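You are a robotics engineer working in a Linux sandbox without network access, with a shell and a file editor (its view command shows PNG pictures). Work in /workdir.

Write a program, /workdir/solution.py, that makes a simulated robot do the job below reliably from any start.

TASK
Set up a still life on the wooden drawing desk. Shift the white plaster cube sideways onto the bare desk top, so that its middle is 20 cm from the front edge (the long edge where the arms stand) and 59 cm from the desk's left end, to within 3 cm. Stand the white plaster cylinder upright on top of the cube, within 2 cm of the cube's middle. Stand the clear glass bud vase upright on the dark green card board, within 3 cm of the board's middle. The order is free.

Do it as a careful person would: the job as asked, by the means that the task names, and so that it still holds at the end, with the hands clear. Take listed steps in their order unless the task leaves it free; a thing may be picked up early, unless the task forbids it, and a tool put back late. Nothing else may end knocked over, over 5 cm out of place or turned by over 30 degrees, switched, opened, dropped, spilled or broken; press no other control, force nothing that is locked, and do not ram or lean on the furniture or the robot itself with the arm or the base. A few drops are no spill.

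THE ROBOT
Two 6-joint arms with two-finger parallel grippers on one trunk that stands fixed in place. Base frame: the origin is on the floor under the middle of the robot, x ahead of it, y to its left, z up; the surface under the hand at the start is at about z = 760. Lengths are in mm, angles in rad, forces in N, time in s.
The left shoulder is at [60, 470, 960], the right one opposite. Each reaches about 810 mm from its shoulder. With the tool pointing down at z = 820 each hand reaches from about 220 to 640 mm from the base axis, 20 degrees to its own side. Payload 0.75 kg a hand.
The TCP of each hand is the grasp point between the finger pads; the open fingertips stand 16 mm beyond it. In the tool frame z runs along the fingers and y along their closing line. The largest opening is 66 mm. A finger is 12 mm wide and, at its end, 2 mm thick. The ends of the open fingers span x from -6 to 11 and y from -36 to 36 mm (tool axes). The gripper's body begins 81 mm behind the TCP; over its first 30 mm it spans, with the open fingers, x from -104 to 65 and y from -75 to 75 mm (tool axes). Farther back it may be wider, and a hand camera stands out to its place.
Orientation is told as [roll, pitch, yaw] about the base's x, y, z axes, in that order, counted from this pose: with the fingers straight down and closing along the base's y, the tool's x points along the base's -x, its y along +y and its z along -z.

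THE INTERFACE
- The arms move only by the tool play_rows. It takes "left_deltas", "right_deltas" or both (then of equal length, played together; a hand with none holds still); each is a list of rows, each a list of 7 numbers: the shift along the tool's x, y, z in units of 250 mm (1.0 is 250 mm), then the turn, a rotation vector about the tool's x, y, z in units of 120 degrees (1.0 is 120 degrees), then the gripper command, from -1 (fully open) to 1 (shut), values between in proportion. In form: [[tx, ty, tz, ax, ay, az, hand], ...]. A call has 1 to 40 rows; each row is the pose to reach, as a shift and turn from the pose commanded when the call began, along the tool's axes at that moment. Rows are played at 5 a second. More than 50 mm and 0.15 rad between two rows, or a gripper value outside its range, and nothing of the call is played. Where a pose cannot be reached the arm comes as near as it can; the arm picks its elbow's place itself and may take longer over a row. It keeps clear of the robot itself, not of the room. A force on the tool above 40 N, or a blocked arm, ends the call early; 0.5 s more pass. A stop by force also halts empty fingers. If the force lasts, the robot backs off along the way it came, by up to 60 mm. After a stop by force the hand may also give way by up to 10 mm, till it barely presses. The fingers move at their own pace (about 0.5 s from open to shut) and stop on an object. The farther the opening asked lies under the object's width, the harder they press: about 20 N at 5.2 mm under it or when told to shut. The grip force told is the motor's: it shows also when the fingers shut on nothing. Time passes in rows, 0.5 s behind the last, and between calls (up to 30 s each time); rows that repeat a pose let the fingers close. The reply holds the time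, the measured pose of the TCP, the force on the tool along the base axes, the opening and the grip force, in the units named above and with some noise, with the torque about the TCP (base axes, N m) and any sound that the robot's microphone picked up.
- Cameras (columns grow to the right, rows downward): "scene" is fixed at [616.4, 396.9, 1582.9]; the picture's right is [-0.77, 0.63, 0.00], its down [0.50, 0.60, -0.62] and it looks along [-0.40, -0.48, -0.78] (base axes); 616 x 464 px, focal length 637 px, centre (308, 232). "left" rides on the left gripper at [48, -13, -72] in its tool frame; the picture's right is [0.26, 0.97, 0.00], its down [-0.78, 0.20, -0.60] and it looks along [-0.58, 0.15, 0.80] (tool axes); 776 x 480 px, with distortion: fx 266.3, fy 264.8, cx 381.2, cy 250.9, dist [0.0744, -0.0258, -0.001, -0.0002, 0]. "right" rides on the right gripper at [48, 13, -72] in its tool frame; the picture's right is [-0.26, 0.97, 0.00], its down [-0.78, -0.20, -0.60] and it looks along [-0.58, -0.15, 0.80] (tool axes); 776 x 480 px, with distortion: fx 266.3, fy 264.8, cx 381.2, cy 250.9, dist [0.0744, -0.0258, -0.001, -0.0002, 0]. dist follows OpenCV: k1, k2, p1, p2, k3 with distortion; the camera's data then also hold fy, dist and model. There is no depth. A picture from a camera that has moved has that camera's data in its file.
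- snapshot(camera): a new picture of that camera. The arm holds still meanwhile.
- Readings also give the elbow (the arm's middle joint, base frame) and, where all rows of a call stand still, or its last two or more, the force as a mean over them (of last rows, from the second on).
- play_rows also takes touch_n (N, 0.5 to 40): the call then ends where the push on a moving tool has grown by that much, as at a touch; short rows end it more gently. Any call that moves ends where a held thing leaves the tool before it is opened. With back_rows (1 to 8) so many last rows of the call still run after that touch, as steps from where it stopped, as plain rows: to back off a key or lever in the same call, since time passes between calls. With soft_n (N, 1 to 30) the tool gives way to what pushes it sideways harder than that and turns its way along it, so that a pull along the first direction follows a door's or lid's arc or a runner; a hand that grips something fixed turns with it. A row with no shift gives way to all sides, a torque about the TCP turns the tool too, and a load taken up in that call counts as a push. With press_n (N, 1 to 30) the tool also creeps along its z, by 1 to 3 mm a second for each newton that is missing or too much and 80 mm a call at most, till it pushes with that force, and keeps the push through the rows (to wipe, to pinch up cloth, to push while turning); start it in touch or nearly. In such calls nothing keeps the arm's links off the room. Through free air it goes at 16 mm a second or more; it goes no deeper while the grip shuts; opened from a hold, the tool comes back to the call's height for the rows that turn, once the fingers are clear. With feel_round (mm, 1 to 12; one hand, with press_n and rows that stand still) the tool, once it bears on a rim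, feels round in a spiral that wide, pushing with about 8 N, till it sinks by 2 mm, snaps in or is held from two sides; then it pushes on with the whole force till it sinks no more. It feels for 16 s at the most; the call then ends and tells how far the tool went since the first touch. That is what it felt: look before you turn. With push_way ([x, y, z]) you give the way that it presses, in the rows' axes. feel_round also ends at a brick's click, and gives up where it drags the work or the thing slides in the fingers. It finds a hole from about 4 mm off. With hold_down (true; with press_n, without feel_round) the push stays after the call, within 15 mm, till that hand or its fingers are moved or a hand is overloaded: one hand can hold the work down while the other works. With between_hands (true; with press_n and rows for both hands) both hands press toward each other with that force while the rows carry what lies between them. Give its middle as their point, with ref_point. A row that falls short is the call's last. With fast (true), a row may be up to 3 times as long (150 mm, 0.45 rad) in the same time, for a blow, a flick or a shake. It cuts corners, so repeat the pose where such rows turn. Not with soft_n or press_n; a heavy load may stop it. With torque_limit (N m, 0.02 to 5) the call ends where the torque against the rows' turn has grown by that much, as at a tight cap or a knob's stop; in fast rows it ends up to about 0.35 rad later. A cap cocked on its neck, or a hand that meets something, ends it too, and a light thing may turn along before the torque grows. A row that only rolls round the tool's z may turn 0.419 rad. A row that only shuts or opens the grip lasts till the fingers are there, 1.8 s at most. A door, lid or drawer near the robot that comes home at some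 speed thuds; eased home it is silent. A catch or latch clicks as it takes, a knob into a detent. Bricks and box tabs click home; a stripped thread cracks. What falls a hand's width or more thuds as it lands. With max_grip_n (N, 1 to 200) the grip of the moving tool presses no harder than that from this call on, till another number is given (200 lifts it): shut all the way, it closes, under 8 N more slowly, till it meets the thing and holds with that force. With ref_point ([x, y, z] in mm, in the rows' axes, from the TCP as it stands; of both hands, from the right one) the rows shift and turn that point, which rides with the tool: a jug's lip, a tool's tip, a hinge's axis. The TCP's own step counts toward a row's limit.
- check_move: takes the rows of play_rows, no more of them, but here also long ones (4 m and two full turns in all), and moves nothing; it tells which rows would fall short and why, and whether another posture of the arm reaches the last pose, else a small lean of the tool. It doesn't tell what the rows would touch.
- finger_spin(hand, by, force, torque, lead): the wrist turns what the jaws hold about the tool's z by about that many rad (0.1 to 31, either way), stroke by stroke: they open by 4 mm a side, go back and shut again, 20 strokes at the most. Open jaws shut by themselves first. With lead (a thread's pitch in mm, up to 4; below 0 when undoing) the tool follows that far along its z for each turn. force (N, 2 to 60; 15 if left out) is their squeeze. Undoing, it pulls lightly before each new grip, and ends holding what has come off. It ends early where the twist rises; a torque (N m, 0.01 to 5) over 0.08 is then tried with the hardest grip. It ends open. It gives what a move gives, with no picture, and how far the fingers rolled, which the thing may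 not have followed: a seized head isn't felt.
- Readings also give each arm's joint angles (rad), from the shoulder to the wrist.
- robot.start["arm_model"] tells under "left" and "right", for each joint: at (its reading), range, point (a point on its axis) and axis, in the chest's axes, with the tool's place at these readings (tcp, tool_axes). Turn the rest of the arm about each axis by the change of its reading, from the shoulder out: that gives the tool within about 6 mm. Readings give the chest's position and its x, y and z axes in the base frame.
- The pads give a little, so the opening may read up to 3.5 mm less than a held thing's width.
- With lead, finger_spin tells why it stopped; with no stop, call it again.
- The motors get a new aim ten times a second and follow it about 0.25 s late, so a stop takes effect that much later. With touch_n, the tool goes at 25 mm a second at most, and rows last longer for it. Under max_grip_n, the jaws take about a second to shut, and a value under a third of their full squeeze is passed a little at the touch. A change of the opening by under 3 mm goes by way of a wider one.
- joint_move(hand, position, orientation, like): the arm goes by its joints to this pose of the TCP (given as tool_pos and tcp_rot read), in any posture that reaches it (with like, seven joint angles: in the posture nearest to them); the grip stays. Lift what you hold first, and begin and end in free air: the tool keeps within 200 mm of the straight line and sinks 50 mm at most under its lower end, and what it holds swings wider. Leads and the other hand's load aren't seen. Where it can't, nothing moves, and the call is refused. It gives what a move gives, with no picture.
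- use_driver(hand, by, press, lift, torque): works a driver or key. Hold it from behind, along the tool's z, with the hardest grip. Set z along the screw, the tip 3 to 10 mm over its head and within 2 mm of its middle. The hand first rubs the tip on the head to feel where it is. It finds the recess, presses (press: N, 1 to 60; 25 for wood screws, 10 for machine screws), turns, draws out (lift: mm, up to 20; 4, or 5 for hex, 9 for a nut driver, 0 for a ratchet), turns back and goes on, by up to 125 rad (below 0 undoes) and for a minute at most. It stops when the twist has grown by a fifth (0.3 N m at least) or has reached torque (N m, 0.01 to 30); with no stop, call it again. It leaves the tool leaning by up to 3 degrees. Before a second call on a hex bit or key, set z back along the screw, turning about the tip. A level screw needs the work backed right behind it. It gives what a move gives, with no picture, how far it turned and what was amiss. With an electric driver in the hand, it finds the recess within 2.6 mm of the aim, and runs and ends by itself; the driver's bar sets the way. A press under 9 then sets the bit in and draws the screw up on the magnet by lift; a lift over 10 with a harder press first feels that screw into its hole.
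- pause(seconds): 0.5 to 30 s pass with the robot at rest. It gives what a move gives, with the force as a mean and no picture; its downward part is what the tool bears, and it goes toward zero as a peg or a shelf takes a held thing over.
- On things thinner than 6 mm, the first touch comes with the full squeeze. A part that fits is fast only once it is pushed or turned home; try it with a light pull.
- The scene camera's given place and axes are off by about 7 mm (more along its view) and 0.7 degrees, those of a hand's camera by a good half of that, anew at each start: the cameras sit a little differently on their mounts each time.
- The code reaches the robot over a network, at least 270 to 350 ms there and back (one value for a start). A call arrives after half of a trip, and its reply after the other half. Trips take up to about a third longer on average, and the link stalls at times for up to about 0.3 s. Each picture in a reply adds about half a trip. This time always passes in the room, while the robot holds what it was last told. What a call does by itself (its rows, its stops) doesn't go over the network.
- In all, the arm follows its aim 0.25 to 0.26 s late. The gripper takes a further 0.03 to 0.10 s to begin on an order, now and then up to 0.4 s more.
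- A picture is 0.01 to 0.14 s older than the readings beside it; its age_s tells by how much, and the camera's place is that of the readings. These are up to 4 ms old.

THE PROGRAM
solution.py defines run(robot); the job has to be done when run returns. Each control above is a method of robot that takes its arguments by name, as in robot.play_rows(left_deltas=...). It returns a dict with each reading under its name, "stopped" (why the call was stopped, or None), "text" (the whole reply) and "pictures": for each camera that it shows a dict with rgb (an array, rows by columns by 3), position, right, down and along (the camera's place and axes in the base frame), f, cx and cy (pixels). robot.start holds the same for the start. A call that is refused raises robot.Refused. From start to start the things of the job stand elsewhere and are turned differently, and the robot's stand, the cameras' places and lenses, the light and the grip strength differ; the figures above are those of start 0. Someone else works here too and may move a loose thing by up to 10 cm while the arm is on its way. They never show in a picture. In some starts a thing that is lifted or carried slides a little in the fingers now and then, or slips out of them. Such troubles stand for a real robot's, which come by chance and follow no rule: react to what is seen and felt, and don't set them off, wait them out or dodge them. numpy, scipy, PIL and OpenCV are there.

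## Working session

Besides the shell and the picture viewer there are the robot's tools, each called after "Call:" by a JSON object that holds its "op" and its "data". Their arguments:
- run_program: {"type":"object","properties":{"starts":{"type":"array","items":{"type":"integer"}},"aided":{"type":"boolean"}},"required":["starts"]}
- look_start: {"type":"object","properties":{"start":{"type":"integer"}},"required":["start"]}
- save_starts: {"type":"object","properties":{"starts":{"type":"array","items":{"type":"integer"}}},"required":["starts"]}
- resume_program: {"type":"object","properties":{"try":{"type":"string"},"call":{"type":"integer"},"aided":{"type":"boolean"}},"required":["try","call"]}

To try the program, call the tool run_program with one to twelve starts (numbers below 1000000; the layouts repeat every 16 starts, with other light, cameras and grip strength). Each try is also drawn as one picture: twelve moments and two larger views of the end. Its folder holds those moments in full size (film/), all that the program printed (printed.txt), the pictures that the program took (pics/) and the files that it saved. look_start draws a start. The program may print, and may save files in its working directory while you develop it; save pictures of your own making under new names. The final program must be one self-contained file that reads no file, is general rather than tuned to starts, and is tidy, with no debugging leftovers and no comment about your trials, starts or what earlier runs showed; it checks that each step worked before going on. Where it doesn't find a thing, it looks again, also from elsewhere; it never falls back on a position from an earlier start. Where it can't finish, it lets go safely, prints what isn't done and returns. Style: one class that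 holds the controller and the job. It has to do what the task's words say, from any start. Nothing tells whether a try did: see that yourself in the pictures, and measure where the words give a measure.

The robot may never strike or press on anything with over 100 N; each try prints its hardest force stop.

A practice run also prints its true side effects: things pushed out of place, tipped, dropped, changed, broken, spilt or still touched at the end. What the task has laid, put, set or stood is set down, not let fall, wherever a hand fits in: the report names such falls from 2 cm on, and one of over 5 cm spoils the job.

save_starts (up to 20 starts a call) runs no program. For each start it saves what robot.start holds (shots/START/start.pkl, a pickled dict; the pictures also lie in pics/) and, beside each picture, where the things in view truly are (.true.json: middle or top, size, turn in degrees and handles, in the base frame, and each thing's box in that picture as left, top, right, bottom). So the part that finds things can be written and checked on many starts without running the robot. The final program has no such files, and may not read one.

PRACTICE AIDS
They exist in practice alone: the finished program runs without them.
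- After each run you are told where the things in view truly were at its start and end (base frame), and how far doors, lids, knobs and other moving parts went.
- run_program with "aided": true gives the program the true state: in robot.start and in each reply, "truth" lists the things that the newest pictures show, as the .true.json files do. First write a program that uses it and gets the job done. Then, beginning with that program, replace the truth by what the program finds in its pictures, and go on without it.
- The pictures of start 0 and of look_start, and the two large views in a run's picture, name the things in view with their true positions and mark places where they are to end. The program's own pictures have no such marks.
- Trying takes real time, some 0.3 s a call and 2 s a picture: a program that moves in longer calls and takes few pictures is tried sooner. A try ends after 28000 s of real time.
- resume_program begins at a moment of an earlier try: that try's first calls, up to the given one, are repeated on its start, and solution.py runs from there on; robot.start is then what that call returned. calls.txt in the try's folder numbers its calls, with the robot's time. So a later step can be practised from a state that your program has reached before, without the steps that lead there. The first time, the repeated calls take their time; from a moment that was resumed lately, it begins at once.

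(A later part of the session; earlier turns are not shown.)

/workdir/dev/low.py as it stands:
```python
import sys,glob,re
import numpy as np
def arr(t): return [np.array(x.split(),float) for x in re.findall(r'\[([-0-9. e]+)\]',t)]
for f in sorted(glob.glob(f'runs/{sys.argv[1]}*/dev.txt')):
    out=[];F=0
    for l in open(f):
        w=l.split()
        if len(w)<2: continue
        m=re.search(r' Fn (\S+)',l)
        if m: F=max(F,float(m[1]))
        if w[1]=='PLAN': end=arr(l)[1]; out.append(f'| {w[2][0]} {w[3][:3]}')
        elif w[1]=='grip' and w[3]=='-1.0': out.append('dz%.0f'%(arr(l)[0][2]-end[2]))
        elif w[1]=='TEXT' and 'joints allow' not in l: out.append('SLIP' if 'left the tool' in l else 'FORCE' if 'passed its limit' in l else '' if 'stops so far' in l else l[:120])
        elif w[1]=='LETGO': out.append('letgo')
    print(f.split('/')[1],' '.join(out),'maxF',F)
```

```bash
cd /workdir && cat src/d_job.py src/y_run.py; echo -------; cat src/z_dev.py; echo ------; cat src/z_lay.py
```

```text
    # Planning

    def desk_top(self):
        return self.state[self.slot["top"][0]]

    def on_desk(self, offsets):
        """Spots that lie this far behind and to the left of the desk's front left corner."""
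        corner = self.place("desk")
        return corner[:2] + offsets @ turn(-corner[2] * UP)[:2, :2]

    def goal(self, name):
        if name == "cube":
            return self.on_desk(np.array([CUBE_FROM_FRONT, -CUBE_FROM_LEFT]))
        return self.place("board" if name == "vase" else "cube")[:2]

    def undone(self):
        """The things that are not yet known to stand at their goals."""
        return [name for name in THINGS
                if name not in self.known & self.set_by_hand - self.lying
                or norm(self.place(name)[:2] - self.goal(name)) > SHAPES[name].tolerance]

    def stacked(self):
        return self.foot("cylinder", self.place("cylinder")[:2])[2] > self.desk_top() + 30

    def obstacles(self, name, layout):
        """Points on the surfaces of the other things."""
        points = []
        for other in set(layout) - {name}:
            place, lying = layout[other]
            origin, axes = self.body_pose(other, self.foot(other, place[:2]), place[2], lying)
            points.append(origin + SHAPES[other].points[::3 if other == "cube" else 7] @ axes.T)
        return np.vstack([np.zeros((1, 3)), *points])

    def layout(self):
        return {name: (self.place(name), name in self.lying) for name in THINGS
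                if name in self.known}

    def strain(self, hand, poses, obstacles):
        """How awkward tool poses are; infinite out of reach or too close to an obstacle."""
        leeway = self.leeway(hand, poses)
        reached = poses[leeway > 0]
        axes = tool_axes(reached[:, 3], reached[:, 4])
        local = (obstacles - reached[:, None, :3]) @ axes
        gaps = [norm(local - np.clip(local, *box)).min(1) for box in GRIPPER_BOXES]
        underside = reached[:, 2] + (axes[:, None, 2] * GRIPPER_BOXES[-1]).min(1).sum(1)
        room = np.zeros(leeway.shape)
        room[leeway > 0] = np.min([*gaps, underside - self.desk_top() - 10], 0)
        return np.where(room > 8, ramp(leeway, 0.4, 0) ** 2 + 2 * ramp(room, 45, 8) ** 2, np.inf)

    def grip_poses(self, name, place, lying, angles):
        """Tool poses that grip a thing at these yaws and tilts."""
        origin, axes = self.body_pose(name, self.foot(name, place[:2]), place[2], lying)
        point = origin + SHAPES[name].grip_height * axes[:, 2]
        return np.concatenate([np.broadcast_to(point, (*np.shape(angles)[:-1], 3)), angles], -1)

    def hover_poses(self, hand, grips):
        """Tool poses from which a hand looks at a thing before it closes in."""
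        leaning_back = grips[..., 4:] < 0
        return self.eased(hand, np.where(leaning_back, grips + FAR_LOOK * RAISED,
                                         backed(grips, FAR_LOOK)))

    def lift_poses(self, hand, name, grips, lying):
        """Tool poses that lift a thing; a lying one begins to swing upright."""
        top = grips + CARRY_HEIGHT * RAISED
        if not lying:
            return [top]
        top = self.eased(hand, top + (SHAPES[name].grip_height - SHAPES[name].radius) * RAISED)
        return [grips + (top - grips) * share * (1, 1, 1, 1, share)
                for share in (0.25, 0.5, 0.75, 1.0)]

    def grip_choices(self, hand, name, place, lying, yaws, tilts, obstacles):
        """Grip poses by yaw and tilt, with the strain of coming to them and of lifting."""
        poses = self.grip_poses(name, place, lying, grid(yaws, tilts).reshape(len(yaws), -1, 2))
        stages = [self.hover_poses(hand, poses), backed(poses, NEAR_LOOK), poses,
                  *self.lift_poses(hand, name, poses, lying)]
        return poses, self.strain(hand, np.array(stages), obstacles).max(0)

    @staticmethod
    def grip_kinds(name, heading, lying, lay):
        """Yaws and tilts at which a thing can be gripped, and the swing that sets it upright."""
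        if not lying:
            yaws = wrap(heading + np.arange(4) * np.pi / 2) if name == "cube" else YAWS
            return [(yaws[np.abs(yaws) <= YAWS[-1]], TILTS, 0.0)]
        sides = (wrap(heading), 1), (wrap(heading + np.pi), -1)
        return [([yaw], TILTS if lay else -sense * RAISING_TILTS, sense * np.pi / 2)
                for yaw, sense in sides if abs(yaw) <= YAWS[-1]]

    def route(self, plan, start, end, obstacles):
        """The easiest low, clear way for a lifted thing to just above an end pose, and its cost."""
        hand, body, end = plan.hand, SHAPES[plan.name], end + CARRY_HEIGHT * RAISED
        share = np.linspace(0, 1, 21)[:, None]
        bows = np.pad(grid(*[np.arange(-180.0, 181, 30)] * 2), ((0, 0), (0, 3)))
        ways = start + share * (end - start) + 4 * share * (1 - share) * bows[:, None]
        inland = self.relative("desk", ways[..., :2])[..., 0]
        level = self.desk_top() + body.grip_height + CARRY_HEIGHT
        steps = [(pose[2] - level) * ramp(norm(ways[..., :2] - pose[:2]), 125, 75)
                 for pose in (start, end)]
        ways[..., 2] = level + np.max([*steps, CLUTTER_HEIGHT * ramp(inland, 250, 285)], 0)
        offsets = obstacles - ways[..., None, :3]
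        girth = body.radius + body.grip_height * np.abs(np.sin(ways[..., 4:] - plan.upright))
        room = np.maximum(norm(offsets[..., :2]) - girth,
                          -offsets[..., 2] - body.grip_height).min(-1)
        strain = (self.strain(hand, ways, obstacles) + 3 * ramp(room, 45, 12) ** 2
                  + 2 * ramp(inland, 90, 40) + ramp(inland, 250, 320))
        for margin, least in ((room, 12), (inland, 45)):
            strain[margin < min(margin[0, 0] - 1, least)] = np.inf
        costs = 2 * strain.mean(1) + norm(np.diff(ways[..., :2], axis=1)).sum(1) / 300
        return ways[costs.argmin()], costs.min()

    def plan(self, name, spots, layout, lay=False):
        """The easiest way for one hand to stand (or lay) a thing at one of these spots, or None."""
        place, lying = layout[name]
        obstacles = self.obstacles(name, layout)
        kinds, plans = self.grip_kinds(name, place[2], lying, lay), []
        for hand, (yaws, tilts, swing) in product(HANDS, kinds):
            starts, taking = self.grip_choices(hand, name, place, lying, yaws, tilts, obstacles)
            end_yaws, end_tilts = (yaws, tilts) if lay else (np.union1d(yaws, YAWS), tilts + swing)
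            taking += 2 * (np.abs(tilts) - 0.35) ** 2 + 2 * (np.abs(end_tilts) - 0.35) ** 2
            for spot in spots if np.isfinite(taking).any() else ():
                ends, leaving = self.grip_choices(hand, name, np.r_[spot, place[2]], lay,
                                                  end_yaws, end_tilts, obstacles)
                twist = np.abs(starts[:, None, :, 3] - ends[..., 3])
                costs = taking[:, None] + leaving + (1.5 if name == "cube" else 0.2) * twist
                for index in np.argsort(costs, None)[:np.isfinite(costs).sum()][:24:3]:
                    first, last, tilt = np.unravel_index(index, costs.shape)
                    plan = SimpleNamespace(hand=hand, name=name, lay=lay, start=starts[first, tilt],
                                           end=ends[last, tilt], upright=tilts[tilt] + swing)
                    plan.lift = self.lift_poses(hand, name, plan.start, lying)
                    plan.way, cost = self.route(plan, plan.lift[-1], plan.end, obstacles)
                    plan.cost = cost + costs.flat[index]
                    if np.isfinite(cost):
                        plans.append(plan)
                        break
        return min(plans, key=lambda plan: plan.cost, default=None)

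    def free_spots(self, name, near):
        """Spots on the desk's front strip where a thing is in nobody's way, nearest first."""
        spots = self.on_desk(grid(np.arange(70, 250, 25), np.arange(-1000, -150, 25)))
        taken = self.obstacles(name, self.layout())[:, :2]
        free = norm(spots[:, None] - taken).min(1) > SHAPES[name].radius + 35
        free &= (np.abs(self.relative("board", spots)) > BOARD_SIZE[:2] / 2 + 45).any(1)
        free &= norm(spots - self.goal("cube")) > 110
        return sorted(spots[free], key=lambda spot: norm(spot - near))

    def wishes(self):
        """The things that could be moved next, each with the spots that it should go to."""
        undone = self.undone()
        due = ["cube"] if "cube" in undone else undone
        urgent = sorted(self.lying) or (["cylinder"] if "cube" in undone and self.stacked() else [])
        for name in urgent or due:
            aside = self.free_spots(name, self.place(name)[:2])[:48:8]
            yield name, [self.goal(name)] if name in due else aside

    def openings(self, name, spots):
        """Moves to a free spot after which a thing can go to these spots, with both costs."""
        layout, undone = self.layout(), self.undone()
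        moves = [(norm(spot - place[:2]) + 300 * (mover not in undone), mover, spot)
                 for mover, (place, _) in layout.items() if mover != "cube" or not self.stacked()
                 for spot in self.free_spots(mover, place[:2])[:120:2]]
        for _, mover, spot in sorted(moves, key=itemgetter(0)):
            place, lying = layout[mover]
            for lay in sorted({False, lying}):
                later = self.plan(name, spots, {**layout, mover: (np.r_[spot, place[2]], lay)})
                first = later and self.plan(mover, [spot], layout, lay)
                if first:
                    bother = 0.3 + lay + 4 * (mover not in undone)
                    yield first.cost + later.cost + bother, first

    def next_plan(self):
        """A move that is wished for or, where that is awkward, one that opens the way for it."""
        options = []
        for name, spots in self.wishes():
            direct = self.plan(name, spots, self.layout())
            if direct:
                options.append((direct.cost, direct))
            if not direct or direct.cost > EASY_COST:
                options += islice(self.openings(name, spots), 24)
            if any(cost < FAIR_COST for cost, _ in options):
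                break
        if not options:
            raise RuntimeError("there is no safe way to go on")
        return min(options, key=itemgetter(0))[1]

    # Handling

    def is_holding(self, plan):
        width = self.reading[plan.hand + "_grip_width"]
        return self.arms[plan.hand].grip > 0 and abs(width - SHAPES[plan.name].grip_width) < 7

    def check_hold(self, plan):
        if not self.is_holding(plan):
            raise RuntimeError(f"the {plan.name} is not in the {plan.hand} hand")

    @staticmethod
    def along_thing(plan, pose, height):
        """The spot under a point of the held thing's axis, given by its height over the base."""
        return backed(pose - (0, 0, 0, 0, plan.upright), height - SHAPES[plan.name].grip_height)[:2]

    def take(self, plan):
        """Closes in on a thing, looking again on the way, and grips it."""
        hand, name, layout = plan.hand, plan.name, self.layout()
        planned, lying = layout[name]
        self.travel(hand, self.hover_poses(hand, plan.start))
        for _ in range(2):
            if name not in self.observe(hand):
                self.known.discard(name)
                raise RuntimeError(f"the {name} is not seen where it was")
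            swing = wrap(self.place(name)[2] - planned[2], np.pi / 2) * (lying or name == "cube")
            if abs(swing) > 0.15 or any(norm(self.place(thing)[:2] - place[:2]) > 15
                                        for thing, (place, _) in layout.items()):
                raise RuntimeError("a thing is not where it was")
            grip = self.grip_poses(name, self.place(name), lying, plan.start[3:] + (swing, 0))
            self.move(hand, backed(grip, NEAR_LOOK), within=2.0 if name == "cube" else 3.0)
        self.in_hand = plan
        self.known.discard(name)
        self.set_by_hand.discard(name)
        for distance in (22.0, 0.0):
            if norm(self.move(hand, backed(grip, distance), speed=40.0)) > 9:
                raise RuntimeError(f"the fingers did not get round the {name}")
        self.set_grip(hand, 1.0)
        self.check_hold(plan)

    def carry(self, plan):
        """Lifts the held thing and takes it over its spot; returns the pose to set it down."""
        hand, goal = plan.hand, self.goal(plan.name)
        self.follow(hand, plan.lift, 60.0)
        self.move(hand, plan.way[0], within=5.0)
        self.check_hold(plan)
        self.follow(hand, plan.way[1:], 90.0)
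        self.check_hold(plan)
        end = plan.end.copy()
        if norm(end[:2] - goal) < 15:
            self.observe(self.other(hand), "scene")
            end[:2] = self.goal(plan.name)
            if norm(end - plan.end) > 25:
                raise RuntimeError(f"the place for the {plan.name} is not where it was")
        return end

    def lower(self, plan, pose):
        """Lowers the held thing until the arm stops following: then it stands."""
        due, pose, pressed = pose[2], pose.copy(), 0.0
        lowest = min(due, self.desk_top() + SHAPES[plan.name].grip_height) - 15
        while pressed < (6 if pose[2] < due + 3 else 10):
            self.check_hold(plan)
            pose[2] = self.pose(plan.hand)[2] - 5
            if pose[2] < lowest:
                break
            pressed = max(pressed + min(self.move(plan.hand, pose)[2], 5) - 1, 0)

    def release(self, plan):
        """Notes where the thing's base is, opens the fingers and draws them straight out."""
        hand = plan.hand
        self.left_at[plan.name] = self.along_thing(plan, self.pose(hand), 0.0)
        if not any(self.set_grip(hand, -1.0) > 63 for _ in range(3)):
            raise RuntimeError(f"the {hand} hand does not open")
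        self.move(hand, backed(self.pose(hand), NEAR_LOOK), speed=40.0)
        self.in_hand = None

    def transfer(self, plan):
        """Moves one thing and sees whether it stands."""
        hand, name = plan.hand, plan.name
        self.take(plan)
        end = self.carry(plan)
        self.lower(plan, end)
        self.release(plan)
        self.set_by_hand.add(name)
        self.move(hand, self.hover_poses(hand, end), speed=100.0)
        middle = self.along_thing(plan, end, SHAPES[name].height / 2)
        self.expect(name, np.r_[middle, self.place(name)[2] + end[3] - plan.start[3]], plan.lay)
        if name not in self.observe(hand):
            self.known.discard(name)

    def carry_aside(self, plan):
        """Takes the held thing over the nearest free spot; returns the pose to set it down."""
        hand, name = plan.hand, plan.name
        here, obstacles = self.pose(hand), self.obstacles(name, self.layout())
        for spot in self.free_spots(name, here[:2])[:40]:
            end = self.grip_poses(name, np.r_[spot, 0], False, (here[3], plan.upright))
            way, cost = self.route(plan, here, end, obstacles)
            if np.isfinite(cost + self.strain(hand, end[None], obstacles)[0]):
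                self.follow(hand, way[1:], 60.0)
                return end
        return np.r_[here[:2], plan.end[2], here[3:]]

    def let_go(self):
        """Ends a handling that was broken off: sets down what is still held and draws back."""
        plan = self.in_hand
        if self.is_holding(plan):
            self.lower(plan, self.carry_aside(plan))
        self.release(plan)

    # The job

    def measure_desk(self):
        """Calibrates the hand cameras and finds the desk's front left corner."""
        for hand in HANDS:
            views = (pose for owner, pose in DESK_VIEWS if owner == hand)
            while not self.fit_mount(hand):
                pose = next(views, None)
                if pose is None:
                    raise RuntimeError(f"the {hand} camera does not show the fingers")
                self.travel(hand, pose)
        for pose in CORNER_VIEWS:
            self.travel("left", pose)
            if self.discover(self.look("left"), "desk"):
                beside = self.place("desk")[:2] + (90, -60)
                self.travel("left", (*beside, TRAVEL_HEIGHT, 0.5, -0.3))
                if self.confirm(self.look("left"), "desk"):
                    return
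                self.known.discard("desk")
        raise RuntimeError("the desk's corner is not found")

    def survey(self, at_least=0):
        """Looks from one place after another until every thing is found."""
        if not at_least and self.known != set(SHAPES):
            self.observe(*HANDS, "scene")
        for count, (hand, pose) in enumerate(DESK_VIEWS):
            if count >= at_least and self.known == set(SHAPES):
                return
            self.travel(hand, pose)
            self.observe(hand)
        if self.known != set(SHAPES):
            raise RuntimeError("not found: " + ", ".join(set(SHAPES) - self.known))

    def park(self):
        for hand in HANDS:
            self.travel(hand, REST[hand])

    def step(self):
        """Does the next thing that is needed; tells whether the job is seen to be done."""
        if "desk" not in self.known:
            self.measure_desk()
            self.survey(at_least=5)
        self.survey()
        if self.undone():
            self.transfer(self.next_plan())
            return False
        self.park()
        self.known -= set(THINGS) - self.observe("scene", *HANDS)
        self.survey()
        return not self.undone()

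    def work(self):
        """Takes step after step, starting afresh from what is seen after each trouble."""
        troubles = 0
        for count in range(MOST_STEPS + MOST_TROUBLES_IN_A_ROW):
            try:
                if self.in_hand:
                    self.let_go()
                if count >= MOST_STEPS or troubles >= MOST_TROUBLES_IN_A_ROW:
                    self.park()
                    break
                if self.step():
                    print("The still life is set up.")
                    return
                troubles = 0
            except (RuntimeError, self.robot.Refused) as trouble:
                print(f"Trouble: {trouble}.")
                troubles += 1
        print("Not done, or not seen in place:", ", ".join(self.undone() or THINGS))


def run(robot):
    StillLife(robot).work()
-------


class Dev(StillLife):
    def __init__(s, robot):
        super().__init__(robot)
        s.f = open('dev.txt', 'w'); s.log = [('start', robot.start)]; s.n = 0
        np.set_printoptions(suppress=True, linewidth=200, precision=2)
    def say(s, *a):
        print('%.0f' % s.reading['time_s'], *a, file=s.f, flush=True)
    def look(s, name):
        import copy
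        st = dict(state=s.state.copy(), covariance=s.covariance.copy(), known=set(s.known), lying=set(s.lying), in_hand=s.in_hand, arms=copy.deepcopy(s.arms))
        v = super().look(name); m = dict(s.reading); m['pictures'] = {name: v.picture}; m['st'] = st
        s.log.append((name, m)); v.n = len(s.log) - 1
        s.say('LOOK', v.n, name, s.pose(name) if name in HANDS else '')
        return v
    def fit(s, *a):
        f = super().fit(*a); s.fits.append(f); return f
    def search(s, view, name, spots, headings, lying, **k):
        s.fits = []; ok = super().search(view, name, spots, headings, lying, **k)
        F = [f for f in s.fits if f]
        if F:
            f = max(F, key=lambda f: (f.seen > .4) + f.support * f.seen)
            s.say('   ', view.n, name, 'conf' if len(spots) == 625 else 'DISC', 'lying' * lying, 'ok' if ok else 'NO', 's%.2f v%.2f' % (f.support, f.seen), f.state[s.slot['probe']], s.place(name) if ok else '')
        return ok
    def follow(s, hand, poses, speed):
        import sys
        fr = sys._getframe(1)
        tag = fr.f_code.co_name if fr.f_code.co_name != 'move' else fr.f_back.f_code.co_name
        try: super().follow(hand, poses, speed)
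        finally:
            s.say(tag, hand[0], np.array(poses[-1]).round(2).tolist(), 'miss', (s.pose(hand) - poses[-1])[:3].round(1).tolist(), 'Fz', s.reading[hand + '_force'][2], 'Fn %.0f' % norm(s.reading[hand + '_force']), 'w', s.reading[hand + '_grip_width'],
                  'q', s.read_joints(hand)[2:5].round(2).tolist(), 'lee %.2f' % s.lee)
    def drive(s, hand, route):
        s.lee = np.minimum(route - JOINT_LOW, JOINT_HIGH - route).min(); super().drive(hand, route)
    def set_grip(s, hand, c, *a, **k):
        w = super().set_grip(hand, c, *a, **k); s.say('grip', hand, c, s.reading[hand + '_grip_width'], s.reading[hand + '_grip_force'], s.pose(hand)); return w
    def play(s, hand, rows, **k):
        try: super().play(hand, rows, **k)
        finally:
            t = [l for l in s.reading['text'].split('\n') if l and not l.startswith(('left_', 'right_', 'time_s', 'chest', 'left joints allow', 'right joints allow'))]
            if t: s.say('TEXT', t)
    def transfer(s, plan):
        s.say('PLAN', plan.hand, plan.name, plan.start, plan.end, 'mid', plan.way[10], 'cost %.2f' % plan.cost); super().transfer(plan)
    def let_go(s):
        s.say('LETGO'); super().let_go()


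def run(robot):
    import pickle
    s = Dev(robot)
    try: s.work()
    finally:
        s.say('END', {n: s.place(n) for n in SHAPES}, s.state[s.slot['top']])
        pickle.dump(s.log, open('log.pkl', 'wb'))
------


class Dev(StillLife):
    def __init__(s, robot):
        super().__init__(robot)
        s.f = open('dev.txt', 'w'); s.log = [('start', robot.start)]; s.n = 0
        np.set_printoptions(suppress=True, linewidth=200, precision=2)
    def say(s, *a):
        print('%.0f' % s.reading['time_s'], *a, file=s.f, flush=True)
    def look(s, name):
        import copy
        st = dict(state=s.state.copy(), covariance=s.covariance.copy(), known=set(s.known), lying=set(s.lying), in_hand=s.in_hand, arms=copy.deepcopy(s.arms))
        v = super().look(name); m = dict(s.reading); m['pictures'] = {name: v.picture}; m['st'] = st
        s.log.append((name, m)); v.n = len(s.log) - 1
        s.say('LOOK', v.n, name, s.pose(name) if name in HANDS else '')
        return v
    def fit(s, *a):
        f = super().fit(*a); s.fits.append(f); return f
    def search(s, view, name, spots, headings, lying, **k):
        s.fits = []; ok = super().search(view, name, spots, headings, lying, **k)
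        F = [f for f in s.fits if f]
        if F:
            f = max(F, key=lambda f: (f.seen > .4) + f.support * f.seen)
            s.say('   ', view.n, name, 'conf' if len(spots) == 625 else 'DISC', 'lying' * lying, 'ok' if ok else 'NO', 's%.2f v%.2f' % (f.support, f.seen), f.state[s.slot['probe']], s.place(name) if ok else '')
        return ok
    def follow(s, hand, poses, speed):
        import sys
        fr = sys._getframe(1)
        tag = fr.f_code.co_name if fr.f_code.co_name != 'move' else fr.f_back.f_code.co_name
        try: super().follow(hand, poses, speed)
        finally:
            s.say(tag, hand[0], np.array(poses[-1]).round(2).tolist(), 'miss', (s.pose(hand) - poses[-1])[:3].round(1).tolist(), 'Fz', s.reading[hand + '_force'][2], 'Fn %.0f' % norm(s.reading[hand + '_force']), 'w', s.reading[hand + '_grip_width'],
                  'q', s.read_joints(hand)[2:5].round(2).tolist(), 'lee %.2f' % s.lee)
    def drive(s, hand, route):
        s.lee = np.minimum(route - JOINT_LOW, JOINT_HIGH - route).min(); super().drive(hand, route)
    def set_grip(s, hand, c, *a, **k):
        w = super().set_grip(hand, c, *a, **k); s.say('grip', hand, c, s.reading[hand + '_grip_width'], s.reading[hand + '_grip_force'], s.pose(hand)); return w
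    def play(s, hand, rows, **k):
        try: super().play(hand, rows, **k)
        finally:
            t = [l for l in s.reading['text'].split('\n') if l and not l.startswith(('left_', 'right_', 'time_s', 'chest', 'left joints allow', 'right joints allow'))]
            if t: s.say('TEXT', t)
    def transfer(s, plan):
        s.say('PLAN', plan.hand, plan.name, plan.start, plan.end, 'mid', plan.way[10], 'cost %.2f' % plan.cost); super().transfer(plan)
    def let_go(s):
        s.say('LETGO'); super().let_go()


class Lay(Dev):
    todo = {'vase': 1}
    def carry(s, plan):
        if not hasattr(s, 'rng'): s.rng = np.random.default_rng(int(s.robot.start['left_tool_pos'][0] * 10))
        if plan.name in s.lying or not s.todo.get(plan.name) or plan.hand != 'left': return super().carry(plan)
        s.todo[plan.name] -= 1; b = SHAPES[plan.name]; r = s.rng
        top = plan.start + 40 * RAISED; top[2] = max(top[2], 760 + b.grip_height + 110); s.follow('left', [top], 80.)
        ob = s.obstacles(plan.name, s.layout())
        for _ in range(500):
            tilt = r.choice([-0.55, plan.start[4] + .85]); a = abs(tilt - plan.start[4])
            p = np.array([r.uniform(340, 450), r.uniform(130, 330), 762 + b.grip_height * np.cos(a) + b.radius * np.sin(a), r.uniform(-2.2, 1.2), tilt])
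            if s.strain('left', np.array([p, backed(p, 60)]), ob).max() < 1 and norm(ob[:, :2] - p[:2]).min() > b.height: break
        s.follow('left', [np.r_[p[:2], top[2], p[3], 0.1], p + 25 * RAISED, p], 90.)
        s.set_grip('left', -1.); raise RuntimeError('harness laid it down')
    def park(s):
        for n, c in s.todo.items():
            if c and n not in s.undone() and n == 'cylinder': s.set_by_hand.discard(n); s.todo[n] = c
        super().park()


def run(robot):
    import pickle
    s = Lay(robot)
    try: s.work()
    finally:
        s.say('END', {n: s.place(n) for n in SHAPES}, s.state[s.slot['top']])
        pickle.dump(s.log, open('log.pkl', 'wb'))
```

```bash
cd /workdir && ls runs/013_start10 runs/013_start14 && cat runs/013_start10/printed.txt | head -40 && python3 dev/low.py 013
```

```text
runs/013_start10:
calls.txt
dev.txt
film
film.png
log.pkl
pics
printed.txt
solution.py

runs/013_start14:
calls.txt
dev.txt
film
film.png
log.pkl
pics
printed.txt
solution.py
Trouble: the place for the cylinder is not where it was.
Trouble: the right arm was stopped: stopped in row 5 (right hand): the held thing left the tool; the commanded pose is now the measured one.
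Trouble: harness laid it down.
The still life is set up.
013_start10 | r cub dz-0 | l cyl letgo 174 TEXT ["left hand out of reach, approached as far as the arm can: row 1 (row 1: the arm can't take that pose from thi dz-25 dz-24 | l cyl dz0 | r cub SLIP letgo dz45 | r cub dz-6 | l cyl dz9 | l vas dz-10 letgo dz-10 | l vas dz-1 | r vas dz-11 maxF 25.0
013_start14 | r cub dz-1 | l cyl dz-7 | l vas dz-15 letgo dz-15 maxF 27.0
```

```bash
cd /workdir && grep -v "^[0-9]* travel" runs/013_start10/dev.txt | cut -c1-230 | sed -n 30,190p
```

```text
57     9 desk conf  ok s1.00 v0.29 [253.13 606.93   0.03] [272.71 620.83  -0.  ]
57     9 board conf  ok s0.94 v0.66 [478.01 -97.4   -0.01] [ 479.48 -107.48   -0.  ]
57     9 cube conf  ok s1.00 v0.89 [ 477.12 -111.29   -0.01] [ 477.5  -111.55   -0.01]
57     9 cylinder conf  ok s1.00 v0.53 [357.7  129.31   0.  ] [356.94 126.69   0.  ]
57     9 vase conf  ok s1.00 v0.41 [491.65 186.11   0.  ] [493.29 189.7    0.  ]
57 PLAN right cube [ 476.78 -112.84  800.98    1.56    0.61] [469.18  27.63 798.98   1.4    0.61] mid [472.98 -72.61 837.98   1.48   0.61] cost 1.37
64 LOOK 10 right [ 475.9  -190.15  905.87    1.56    0.62]
64     10 desk conf  ok s0.88 v0.48 [276.97 614.98  -0.01] [274.13 618.78  -0.01]
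64     10 board conf  ok s0.98 v0.52 [ 476.53 -115.85   -0.01] [ 474.2  -113.69   -0.01]
64     10 cube conf  ok s0.98 v1.00 [ 474.18 -113.78   -0.01] [ 474.63 -114.16   -0.01]
67 take r [474.23, -148.58, 849.83, 1.56, 0.61] miss [0.3, 1.3, 0.7] Fz 3.5 Fn 15 w 66.1 q [1.38, 0.78, 0.81] lee 0.58
67 LOOK 11 right [ 474.67 -147.43  850.37    1.56    0.61]
67     11 desk conf  ok s0.82 v0.45 [269.83 618.61  -0.01] [274.34 618.23  -0.01]
67     11 board conf  ok s1.00 v0.40 [ 474.34 -116.48   -0.01] [ 474.6  -114.01   -0.01]
67     11 cube conf  ok s0.81 v1.00 [ 474.64 -114.59   -0.01] [ 474.64 -114.3    -0.01]
70 take r [474.28, -148.72, 849.95, 1.56, 0.61] miss [-0.8, 0.8, -1.8] Fz -5.3 Fn 17 w 66.1 q [1.39, 0.79, 0.8] lee 0.59
72 take r [474.28, -148.72, 849.95, 1.56, 0.61] miss [0.5, 0.0, 0.9] Fz -7.7 Fn 8 w 66.1 q [1.38, 0.79, 0.81] lee 0.58
74 take r [474.51, -126.92, 818.83, 1.56, 0.61] miss [0.2, 0.3, 0.6] Fz 3.9 Fn 13 w 66.1 q [1.34, 0.82, 0.75] lee 0.51
76 take r [474.64, -114.3, 800.81, 1.56, 0.61] miss [0.1, -1.4, -0.2] Fz 5.2 Fn 11 w 66.1 q [1.31, 0.83, 0.72] lee 0.46
78 grip right 1.0 59.5 27.8 [ 474.87 -115.31  800.59    1.56    0.61]
81 carry r [476.78, -112.84, 837.98, 1.56, 0.61] miss [-1.2, -1.8, -8.6] Fz -12.2 Fn 12 w 59.5 q [1.29, 0.76, 0.78] lee 0.46
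82 carry r [476.78, -112.84, 837.98, 1.56, 0.61] miss [-0.1, 0.6, 1.3] Fz -11.9 Fn 12 w 59.5 q [1.28, 0.78, 0.79] lee 0.52
86 carry r [469.18, 27.63, 835.98, 1.4, 0.61] miss [1.3, -1.9, 1.2] Fz 0.4 Fn 24 w 59.5 q [0.87, 0.53, 0.72] lee 0.17
86 LOOK 12 left [ 296.59  370.71 1031.74   -1.16    0.13]
86 LOOK 13 scene 
86     12 board conf  NO s0.45 v1.00 [ 473.24 -113.65   -0.01] 
86     12 cylinder conf  ok s0.97 v1.00 [357.01 123.68   0.  ] [356.43 125.71   0.  ]
86     12 vase conf  ok s0.97 v1.00 [493.34 187.69   0.  ] [492.76 188.14   0.  ]
86     13 desk conf  NO s0.65 v0.54 [276.31 588.47   0.  ] 
86     13 board conf  NO s0.57 v1.00 [ 479.   -103.36   -0.  ] 
86     13 cylinder conf  ok s0.98 v1.00 [348.93 126.34   0.  ] [356.07 125.75   0.  ]
86     13 vase conf  ok s0.85 v0.89 [490.53 189.1    0.  ] [491.57 188.88   0.  ]
86     12 board DISC  NO s0.45 v1.00 [ 472.08 -111.26   -0.01] 
86     13 board DISC  NO s0.57 v1.00 [ 478.56 -110.95    0.  ] 
90 lower r [467.4, 26.39, 831.47, 1.4, 0.61] miss [-1.4, -0.2, -0.1] Fz -5.1 Fn 21 w 59.5 q [0.89, 0.54, 0.71] lee 0.17
91 lower r [467.4, 26.39, 826.35, 1.4, 0.61] miss [1.3, 2.3, 1.5] Fz 3.1 Fn 13 w 59.5 q [0.89, 0.56, 0.69] lee 0.19
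93 lower r [467.4, 26.39, 822.8, 1.4, 0.61] miss [-2.0, -2.3, -5.4] Fz 1.1 Fn 6 w 59.5 q [0.9, 0.56, 0.69] lee 0.18
95 lower r [467.4, 26.39, 812.38, 1.4, 0.61] miss [2.1, 1.3, 5.0] Fz 3.0 Fn 16 w 59.5 q [0.88, 0.56, 0.68] lee 0.19
96 lower r [467.4, 26.39, 812.39, 1.4, 0.61] miss [-0.2, -2.0, -3.4] Fz 1.5 Fn 3 w 59.5 q [0.9, 0.57, 0.67] lee 0.18
98 lower r [467.4, 26.39, 804.02, 1.4, 0.61] miss [-1.4, 2.1, 2.5] Fz 2.3 Fn 20 w 59.5 q [0.9, 0.58, 0.65] lee 0.19
100 lower r [467.4, 26.39, 801.48, 1.4, 0.61] miss [1.2, 0.7, 2.2] Fz 4.2 Fn 22 w 59.5 q [0.89, 0.58, 0.66] lee 0.20
101 lower r [467.4, 26.39, 798.7, 1.4, 0.61] miss [1.3, 0.7, 4.6] Fz 6.4 Fn 11 w 59.5 q [0.89, 0.6, 0.66] lee 0.19
103 grip right -1.0 66.1 0.1 [467.53  25.68 798.68   1.4    0.61]
106 release r [461.82, -8.15, 847.91, 1.4, 0.61] miss [-1.4, -0.2, -2.1] Fz -7.0 Fn 21 w 66.1 q [1.08, 0.6, 0.68] lee 0.20
109 transfer r [454.73, -47.09, 905.47, 1.4, 0.61] miss [0.2, -0.0, 2.0] Fz -5.3 Fn 21 w 66.1 q [1.2, 0.59, 0.75] lee 0.38
109 LOOK 14 right [455.02 -47.49 907.23   1.4    0.61]
109     14 desk conf  ok s0.84 v0.41 [271.93 621.31  -0.01] [272.8  618.16  -0.01]
109     14 cube conf  ok s1.00 v1.00 [469.5   29.3   -0.17] [469.5   29.29  -0.17]
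109     14 cylinder conf  ok s0.89 v0.56 [354.36 128.79   0.  ] [355.43 126.32   0.  ]
109     14 vase DISC  NO s0.40 v0.81 [481.66  73.74   0.  ] 
109     14 board DISC  NO s0.35 v0.41 [515.01 -90.11   1.57] 
109 PLAN left cylinder [355.43 126.32 826.15  -0.2    0.52] [470.19  27.93 886.15  -0.6    0.52] mid [382.81  77.13 892.82  -0.4    0.52] cost 1.12
130 LOOK 15 left [294.9  141.56 931.32  -0.2    0.51]
130     15 board conf  ok s0.83 v0.50 [ 475.39 -108.54   -0.01] [ 474.88 -113.18   -0.01]
130     15 cube conf  ok s0.96 v0.62 [471.93  27.86  -0.17] [471.02  27.81  -0.17]
130     15 cylinder conf  ok s0.97 v1.00 [356.11 125.59   0.  ] [355.98 125.9    0.  ]
130     15 vase conf  NO s0.66 v0.96 [481.31 188.06   0.  ] 
130     15 vase DISC  ok s0.75 v0.96 [481.78 188.24   0.  ] [491.23 188.98   0.  ]
134 take l [327.44, 131.71, 877.24, -0.2, 0.52] miss [-0.2, -4.4, 3.1] Fz 5.4 Fn 6 w 66.0 q [1.82, 0.69, 0.66] lee 0.44
136 take l [327.44, 131.71, 877.24, -0.2, 0.52] miss [-0.7, 2.3, -1.9] Fz -4.7 Fn 14 w 66.0 q [1.83, 0.71, 0.66] lee 0.44
137 take l [327.44, 131.71, 877.24, -0.2, 0.52] miss [0.9, -0.9, 0.1] Fz 1.7 Fn 10 w 66.0 q [1.82, 0.68, 0.66] lee 0.43
137 LOOK 16 left [328.5  131.15 876.91  -0.2    0.52]
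137     16 board conf  ok s0.81 v0.44 [ 473.88 -112.56   -0.02] [ 474.59 -113.59   -0.01]
137     16 cube conf  NO s0.80 v0.30 [470.95  31.7   -0.33] 
137     16 cylinder conf  ok s0.86 v0.98 [356.53 126.1    0.  ] [356.69 125.86   0.  ]
137     16 vase DISC  NO s0.52 v0.60 [388.81 128.17   0.  ] 
140 take l [327.29, 131.82, 877.54, -0.2, 0.52] miss [-0.2, 1.5, 1.0] Fz -4.8 Fn 16 w 66.0 q [1.83, 0.69, 0.67] lee 0.44
143 take l [345.91, 128.05, 844.63, -0.2, 0.52] miss [-0.1, -1.1, -0.7] Fz 3.9 Fn 13 w 66.0 q [1.8, 0.77, 0.59] lee 0.36
145 take l [356.69, 125.86, 825.58, -0.2, 0.52] miss [0.5, -0.3, 1.3] Fz 4.1 Fn 13 w 66.0 q [1.78, 0.81, 0.54] lee 0.32
147 grip left 1.0 53.1 27.7 [358.62 124.74 826.67  -0.21   0.53]
150 carry l [355.43, 126.32, 863.15, -0.2, 0.52] miss [-1.0, 0.8, -1.5] Fz -10.6 Fn 11 w 52.7 q [1.76, 0.69, 0.62] lee 0.32
152 carry l [355.43, 126.32, 863.15, -0.2, 0.52] miss [-0.0, 0.2, -0.4] Fz -10.6 Fn 13 w 52.7 q [1.76, 0.7, 0.62] lee 0.40
155 carry l [470.19, 27.93, 923.15, -0.6, 0.52] miss [-3.6, 1.3, -5.9] Fz -3.7 Fn 23 w 52.7 q [1.07, 0.19, 0.8] lee 0.36
155 LOOK 17 right [ 296.41 -373.53 1033.3     1.1     0.13]
155 LOOK 18 scene 
155     17 desk conf  NO s0.61 v0.25 [303.66 629.4   -0.02] 
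155     17 board conf  ok s0.98 v1.00 [ 470.56 -120.84   -0.01] [ 473.33 -114.94   -0.01]
155     17 cube conf  ok s0.95 v0.94 [517.01  11.03  -0.44] [517.01  11.03  -0.44]
155     18 desk conf  ok s0.86 v0.57 [269.19 612.83  -0.  ] [273.4  617.88  -0.01]
155     18 board conf  ok s0.94 v0.83 [ 475.55 -115.1    -0.01] [ 474.22 -114.49   -0.01]
155     18 cube conf  ok s0.98 v0.96 [513.95  10.95  -0.37] [513.89  11.08  -0.38]
155     18 vase conf  ok s0.88 v0.90 [489.55 187.91   0.  ] [489.85 188.22   0.  ]
155 LETGO
161 carry_aside l [362.87, 66.9, 879.14, -0.6, 0.52] miss [3.4, 2.1, -3.4] Fz -7.4 Fn 20 w 53.0 q [1.61, 0.43, 0.52] lee 0.31
163 lower l [362.87, 66.9, 870.78, -0.6, 0.52] miss [0.5, 0.1, 3.6] Fz 4.5 Fn 5 w 53.0 q [1.62, 0.44, 0.5] lee 0.29
164 lower l [362.87, 66.9, 869.39, -0.6, 0.52] miss [-0.9, -3.1, 1.4] Fz 0.5 Fn 14 w 53.0 q [1.61, 0.44, 0.51] lee 0.28
166 lower l [362.87, 66.9, 865.78, -0.6, 0.52] miss [0.7, 1.6, -0.9] Fz 3.3 Fn 3 w 53.0 q [1.62, 0.45, 0.5] lee 0.27
168 lower l [362.87, 66.9, 859.87, -0.6, 0.52] miss [0.3, 1.0, 1.8] Fz 6.2 Fn 6 w 53.0 q [1.63, 0.45, 0.48] lee 0.26
169 lower l [362.87, 66.9, 856.69, -0.6, 0.52] miss [1.3, -0.2, 5.0] Fz 11.3 Fn 11 w 53.0 q [1.63, 0.47, 0.47] lee 0.25
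171 lower l [362.87, 66.9, 856.68, -0.6, 0.52] miss [2.3, -2.2, 5.1] Fz 9.8 Fn 21 w 53.0 q [1.62, 0.46, 0.48] lee 0.25
173 lower l [362.87, 66.9, 856.78, -0.6, 0.52] miss [2.1, -2.4, 4.6] Fz 18.1 Fn 19 w 53.0 q [1.62, 0.48, 0.47] lee 0.25
174 TEXT ["left hand out of reach, approached as far as the arm can: row 1 (row 1: the arm can't take that pose from this posture; short by 0.0 mm and 0.052 rad)"]
174 grip left -1.0 53.0 27.0 [365.01  64.25 861.57  -0.6    0.54]
177 grip left -1.0 66.1 0.0 [365.81  64.65 861.86  -0.59   0.54]
180 release l [340.02, 82.03, 913.17, -0.59, 0.54] miss [-6.9, 4.7, -12.9] Fz -4.8 Fn 17 w 66.1 q [1.75, 0.49, 0.52] lee 0.25
180 LOOK 19 left [333.19  87.42 899.91  -0.59   0.55]
180 LOOK 20 right [ 296.89 -372.48 1033.13    1.11    0.13]
180 LOOK 21 scene 
180     19 board conf  NO s0.76 v0.45 [ 470.47 -126.72   -0.01] 
180     19 cube conf  NO s0.96 v0.33 [513.22  11.03  -0.38] 
180     19 vase conf  NO s0.85 v0.34 [479.84 183.91   0.  ] 
180     20 board conf  ok s0.98 v1.00 [ 471.16 -116.15   -0.  ] [ 472.88 -114.99   -0.01]
180     20 cube conf  ok s0.89 v1.00 [513.5   11.56  -0.37] [513.5   10.84  -0.38]
180     21 desk conf  ok s0.89 v0.59 [273.76 587.63  -0.01] [273.81 617.56  -0.01]
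180     21 board conf  ok s0.99 v0.83 [ 473.44 -114.57   -0.01] [ 473.19 -114.91   -0.01]
180     21 cube conf  ok s1.00 v1.00 [513.28  10.57  -0.37] [513.29  10.62  -0.38]
180     21 vase conf  ok s0.89 v0.90 [489.06 187.67   0.  ] [489.21 187.76   0.  ]
180     19 cylinder DISC  ok s1.00 v0.91 [361.32  66.89   0.  ] [361.32  66.89   0.  ]
180 PLAN left cylinder [361.32  66.89 825.08   0.4    0.35] [388.38 141.1  825.08   0.4    0.35] mid [374.85 104.   862.08   0.4    0.35] cost 0.28
196 LOOK 22 left [320.33  49.93 946.05   0.4    0.35]
196     22 desk conf  ok s0.82 v0.41 [274.1  627.59  -0.01] [273.97 617.57  -0.01]
196     22 board conf  ok s0.94 v0.65 [ 474.69 -116.06   -0.02] [ 473.65 -115.53   -0.01]
196     22 cube conf  ok s0.95 v0.50 [514.94   9.68  -0.37] [514.06  10.02  -0.37]
196     22 cylinder conf  ok s0.91 v1.00 [361.54  67.36   0.  ] [361.53  67.3    0.  ]
196     22 vase conf  ok s0.75 v1.00 [493.59 189.69   0.  ] [490.11 187.57   0.  ]
199 take l [342.29, 59.23, 881.58, 0.4, 0.35] miss [1.1, -0.2, -0.2] Fz 5.7 Fn 7 w 66.1 q [1.18, 0.39, 1.2] lee 0.39
199 LOOK 23 left [343.46  58.85 881.31   0.4    0.35]
199     23 desk conf  NO s0.85 v0.40 [273.47 677.16  -0.01] 
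199     23 board conf  ok s1.00 v0.43 [ 473.   -114.38   -0.02] [ 473.05 -114.98   -0.01]
199     23 cube conf  NO s1.00 v0.19 [514.54  11.78  -0.32] 
199     23 cylinder conf  ok s0.91 v1.00 [361.4   68.22   0.  ] [361.19  67.78   0.  ]
199     23 cube DISC  NO s1.00 v0.19 [514.71  11.65   1.24] 
199     23 vase DISC  ok s0.78 v1.00 [500.36 196.14   0.  ] [490.21 187.89   0.  ]
202 take l [342.18, 59.68, 881.62, 0.4, 0.35] miss [-0.6, 1.4, -2.8] Fz -3.1 Fn 21 w 66.1 q [1.19, 0.39, 1.2] lee 0.48
204 take l [342.18, 59.68, 881.62, 0.4, 0.35] miss [-0.0, -1.7, 0.2] Fz -1.1 Fn 16 w 66.1 q [1.18, 0.4, 1.2] lee 0.49
206 take l [354.15, 64.74, 845.92, 0.4, 0.35] miss [-1.0, -0.0, 2.5] Fz 5.1 Fn 6 w 66.1 q [1.22, 0.41, 1.11] lee 0.48
209 take l [361.08, 67.67, 825.24, 0.4, 0.35] miss [0.2, 0.4, -0.0] Fz 5.3 Fn 5 w 66.1 q [1.24, 0.42, 1.06] lee 0.51
211 grip left 1.0 53.1 28.2 [361.47  68.16 824.53   0.4    0.35]
213 carry l [361.32, 66.89, 862.08, 0.4, 0.35] miss [-1.1, -0.7, -5.6] Fz -11.4 Fn 12 w 53.1 q [1.2, 0.4, 1.14] lee 0.50
215 carry l [361.32, 66.89, 862.08, 0.4, 0.35] miss [0.5, 0.6, 0.5] Fz -10.5 Fn 12 w 53.1 q [1.2, 0.41, 1.15] lee 0.50
217 carry l [388.38, 141.1, 862.08, 0.4, 0.35] miss [-2.6, 0.1, 0.5] Fz -7.0 Fn 21 w 53.1 q [1.46, 0.42, 1.0] lee 0.51
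219 lower l [388.38, 141.1, 857.56, 0.4, 0.35] miss [1.4, -0.0, 3.1] Fz 1.5 Fn 13 w 53.1 q [1.45, 0.43, 0.98] lee 0.68
220 lower l [388.38, 141.1, 855.66, 0.4, 0.35] miss [-0.7, 1.0, -1.5] Fz 4.2 Fn 5 w 53.1 q [1.47, 0.44, 0.97] lee 0.68
222 lower l [388.38, 141.1, 849.16, 0.4, 0.35] miss [-0.6, -1.5, 0.8] Fz 0.9 Fn 15 w 53.1 q [1.46, 0.43, 0.97] lee 0.68
224 lower l [388.38, 141.1, 844.97, 0.4, 0.35] miss [0.6, 1.0, -0.6] Fz 3.7 Fn 5 w 53.1 q [1.47, 0.44, 0.95] lee 0.68
225 lower l [388.38, 141.1, 839.37, 0.4, 0.35] miss [0.3, 1.2, -1.4] Fz 2.7 Fn 4 w 53.1 q [1.47, 0.45, 0.95] lee 0.67
227 lower l [388.38, 141.1, 832.98, 0.4, 0.35] miss [0.5, -0.8, 2.0] Fz 3.2 Fn 4 w 53.1 q [1.47, 0.45, 0.93] lee 0.66
229 lower l [388.38, 141.1, 829.99, 0.4, 0.35] miss [0.2, -0.9, -0.5] Fz 3.7 Fn 4 w 53.1 q [1.48, 0.45, 0.91] lee 0.66
230 lower l [388.38, 141.1, 824.5, 0.4, 0.35] miss [0.4, 0.1, 1.1] Fz 3.9 Fn 5 w 53.1 q [1.48, 0.47, 0.91] lee 0.64
232 lower l [388.38, 141.1, 820.59, 0.4, 0.35] miss [0.8, 0.3, 4.9] Fz 14.4 Fn 15 w 53.1 q [1.48, 0.47, 0.91] lee 0.64
234 lower l [388.38, 141.1, 820.49, 0.4, 0.35] miss [1.1, 0.1, 4.7] Fz 17.3 Fn 21 w 53.1 q [1.48, 0.46, 0.91] lee 0.64
237 grip left -1.0 65.9 0.1 [389.48 140.87 825.2    0.4    0.35]
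240 release l [370.4, 132.79, 881.51, 0.4, 0.35] miss [-0.4, -1.6, -7.9] Fz -8.9 Fn 9 w 65.9 q [1.45, 0.42, 1.04] lee 0.63
242 transfer l [347.43, 123.79, 947.24, 0.4, 0.35] miss [-0.5, 0.3, -0.1] Fz -8.5 Fn 9 w 65.9 q [1.37, 0.38, 1.24] lee 0.58
242 LOOK 24 left [347.09 124.11 946.87   0.4    0.35]
242     24 desk conf  ok s0.96 v0.37 [271.93 618.82  -0.01] [272.55 616.34  -0.01]
242     24 board conf  NO s1.00 v0.26 [ 472.34 -114.86   -0.02] 
242     24 cube conf  ok s1.00 v0.58 [512.61   9.96  -0.38] [513.39  10.24  -0.38]
242     24 cylinder conf  ok s0.94 v1.00 [389.55 140.     0.  ] [389.55 140.     0.  ]
242     24 vase conf  ok s0.87 v0.96 [492.03 188.49   0.  ] [490.8  188.05   0.  ]
242     24 board DISC  NO s1.00 v0.26 [ 472.13 -114.11   -0.02] 
242 PLAN right cube [513.18  10.25 797.35   1.2    0.61] [464.21  23.21 797.35   1.2    0.61] mid [458.7   16.73 834.35   1.2    0.61] cost 1.30
253 LOOK 25 right [484.59 -59.18 887.12   1.2    0.59]
253     25 desk conf  ok s0.88 v0.39 [270.8  609.84  -0.  ] [272.21 615.82  -0.01]
253     25 cube conf  ok s0.99 v1.00 [514.73  10.95  -0.38] [513.88  10.67  -0.38]
253     25 cylinder conf  ok s0.94 v0.56 [388.65 141.27   0.  ] [389.14 140.35   0.  ]
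253     25 board DISC  NO s0.39 v0.40 [487.02 -90.05   1.56] 
257 take r [501.51, -21.62, 846.39, 1.2, 0.61] miss [2.1, 0.2, 2.0] Fz 3.3 Fn 19 w 66.1 q [1.0, 0.48, 0.63] lee 0.31
258 take r [501.51, -21.62, 846.39, 1.2, 0.61] miss [-0.5, -0.8, -3.3] Fz -4.3 Fn 22 w 66.1 q [1.02, 0.5, 0.62] lee 0.30
260 take r [501.51, -21.62, 846.39, 1.2, 0.61] miss [1.0, 0.7, 1.5] Fz -7.3 Fn 8 w 66.1 q [1.0, 0.49, 0.63] lee 0.31
260 LOOK 26 right [502.68 -20.97 847.75   1.2    0.61]
```

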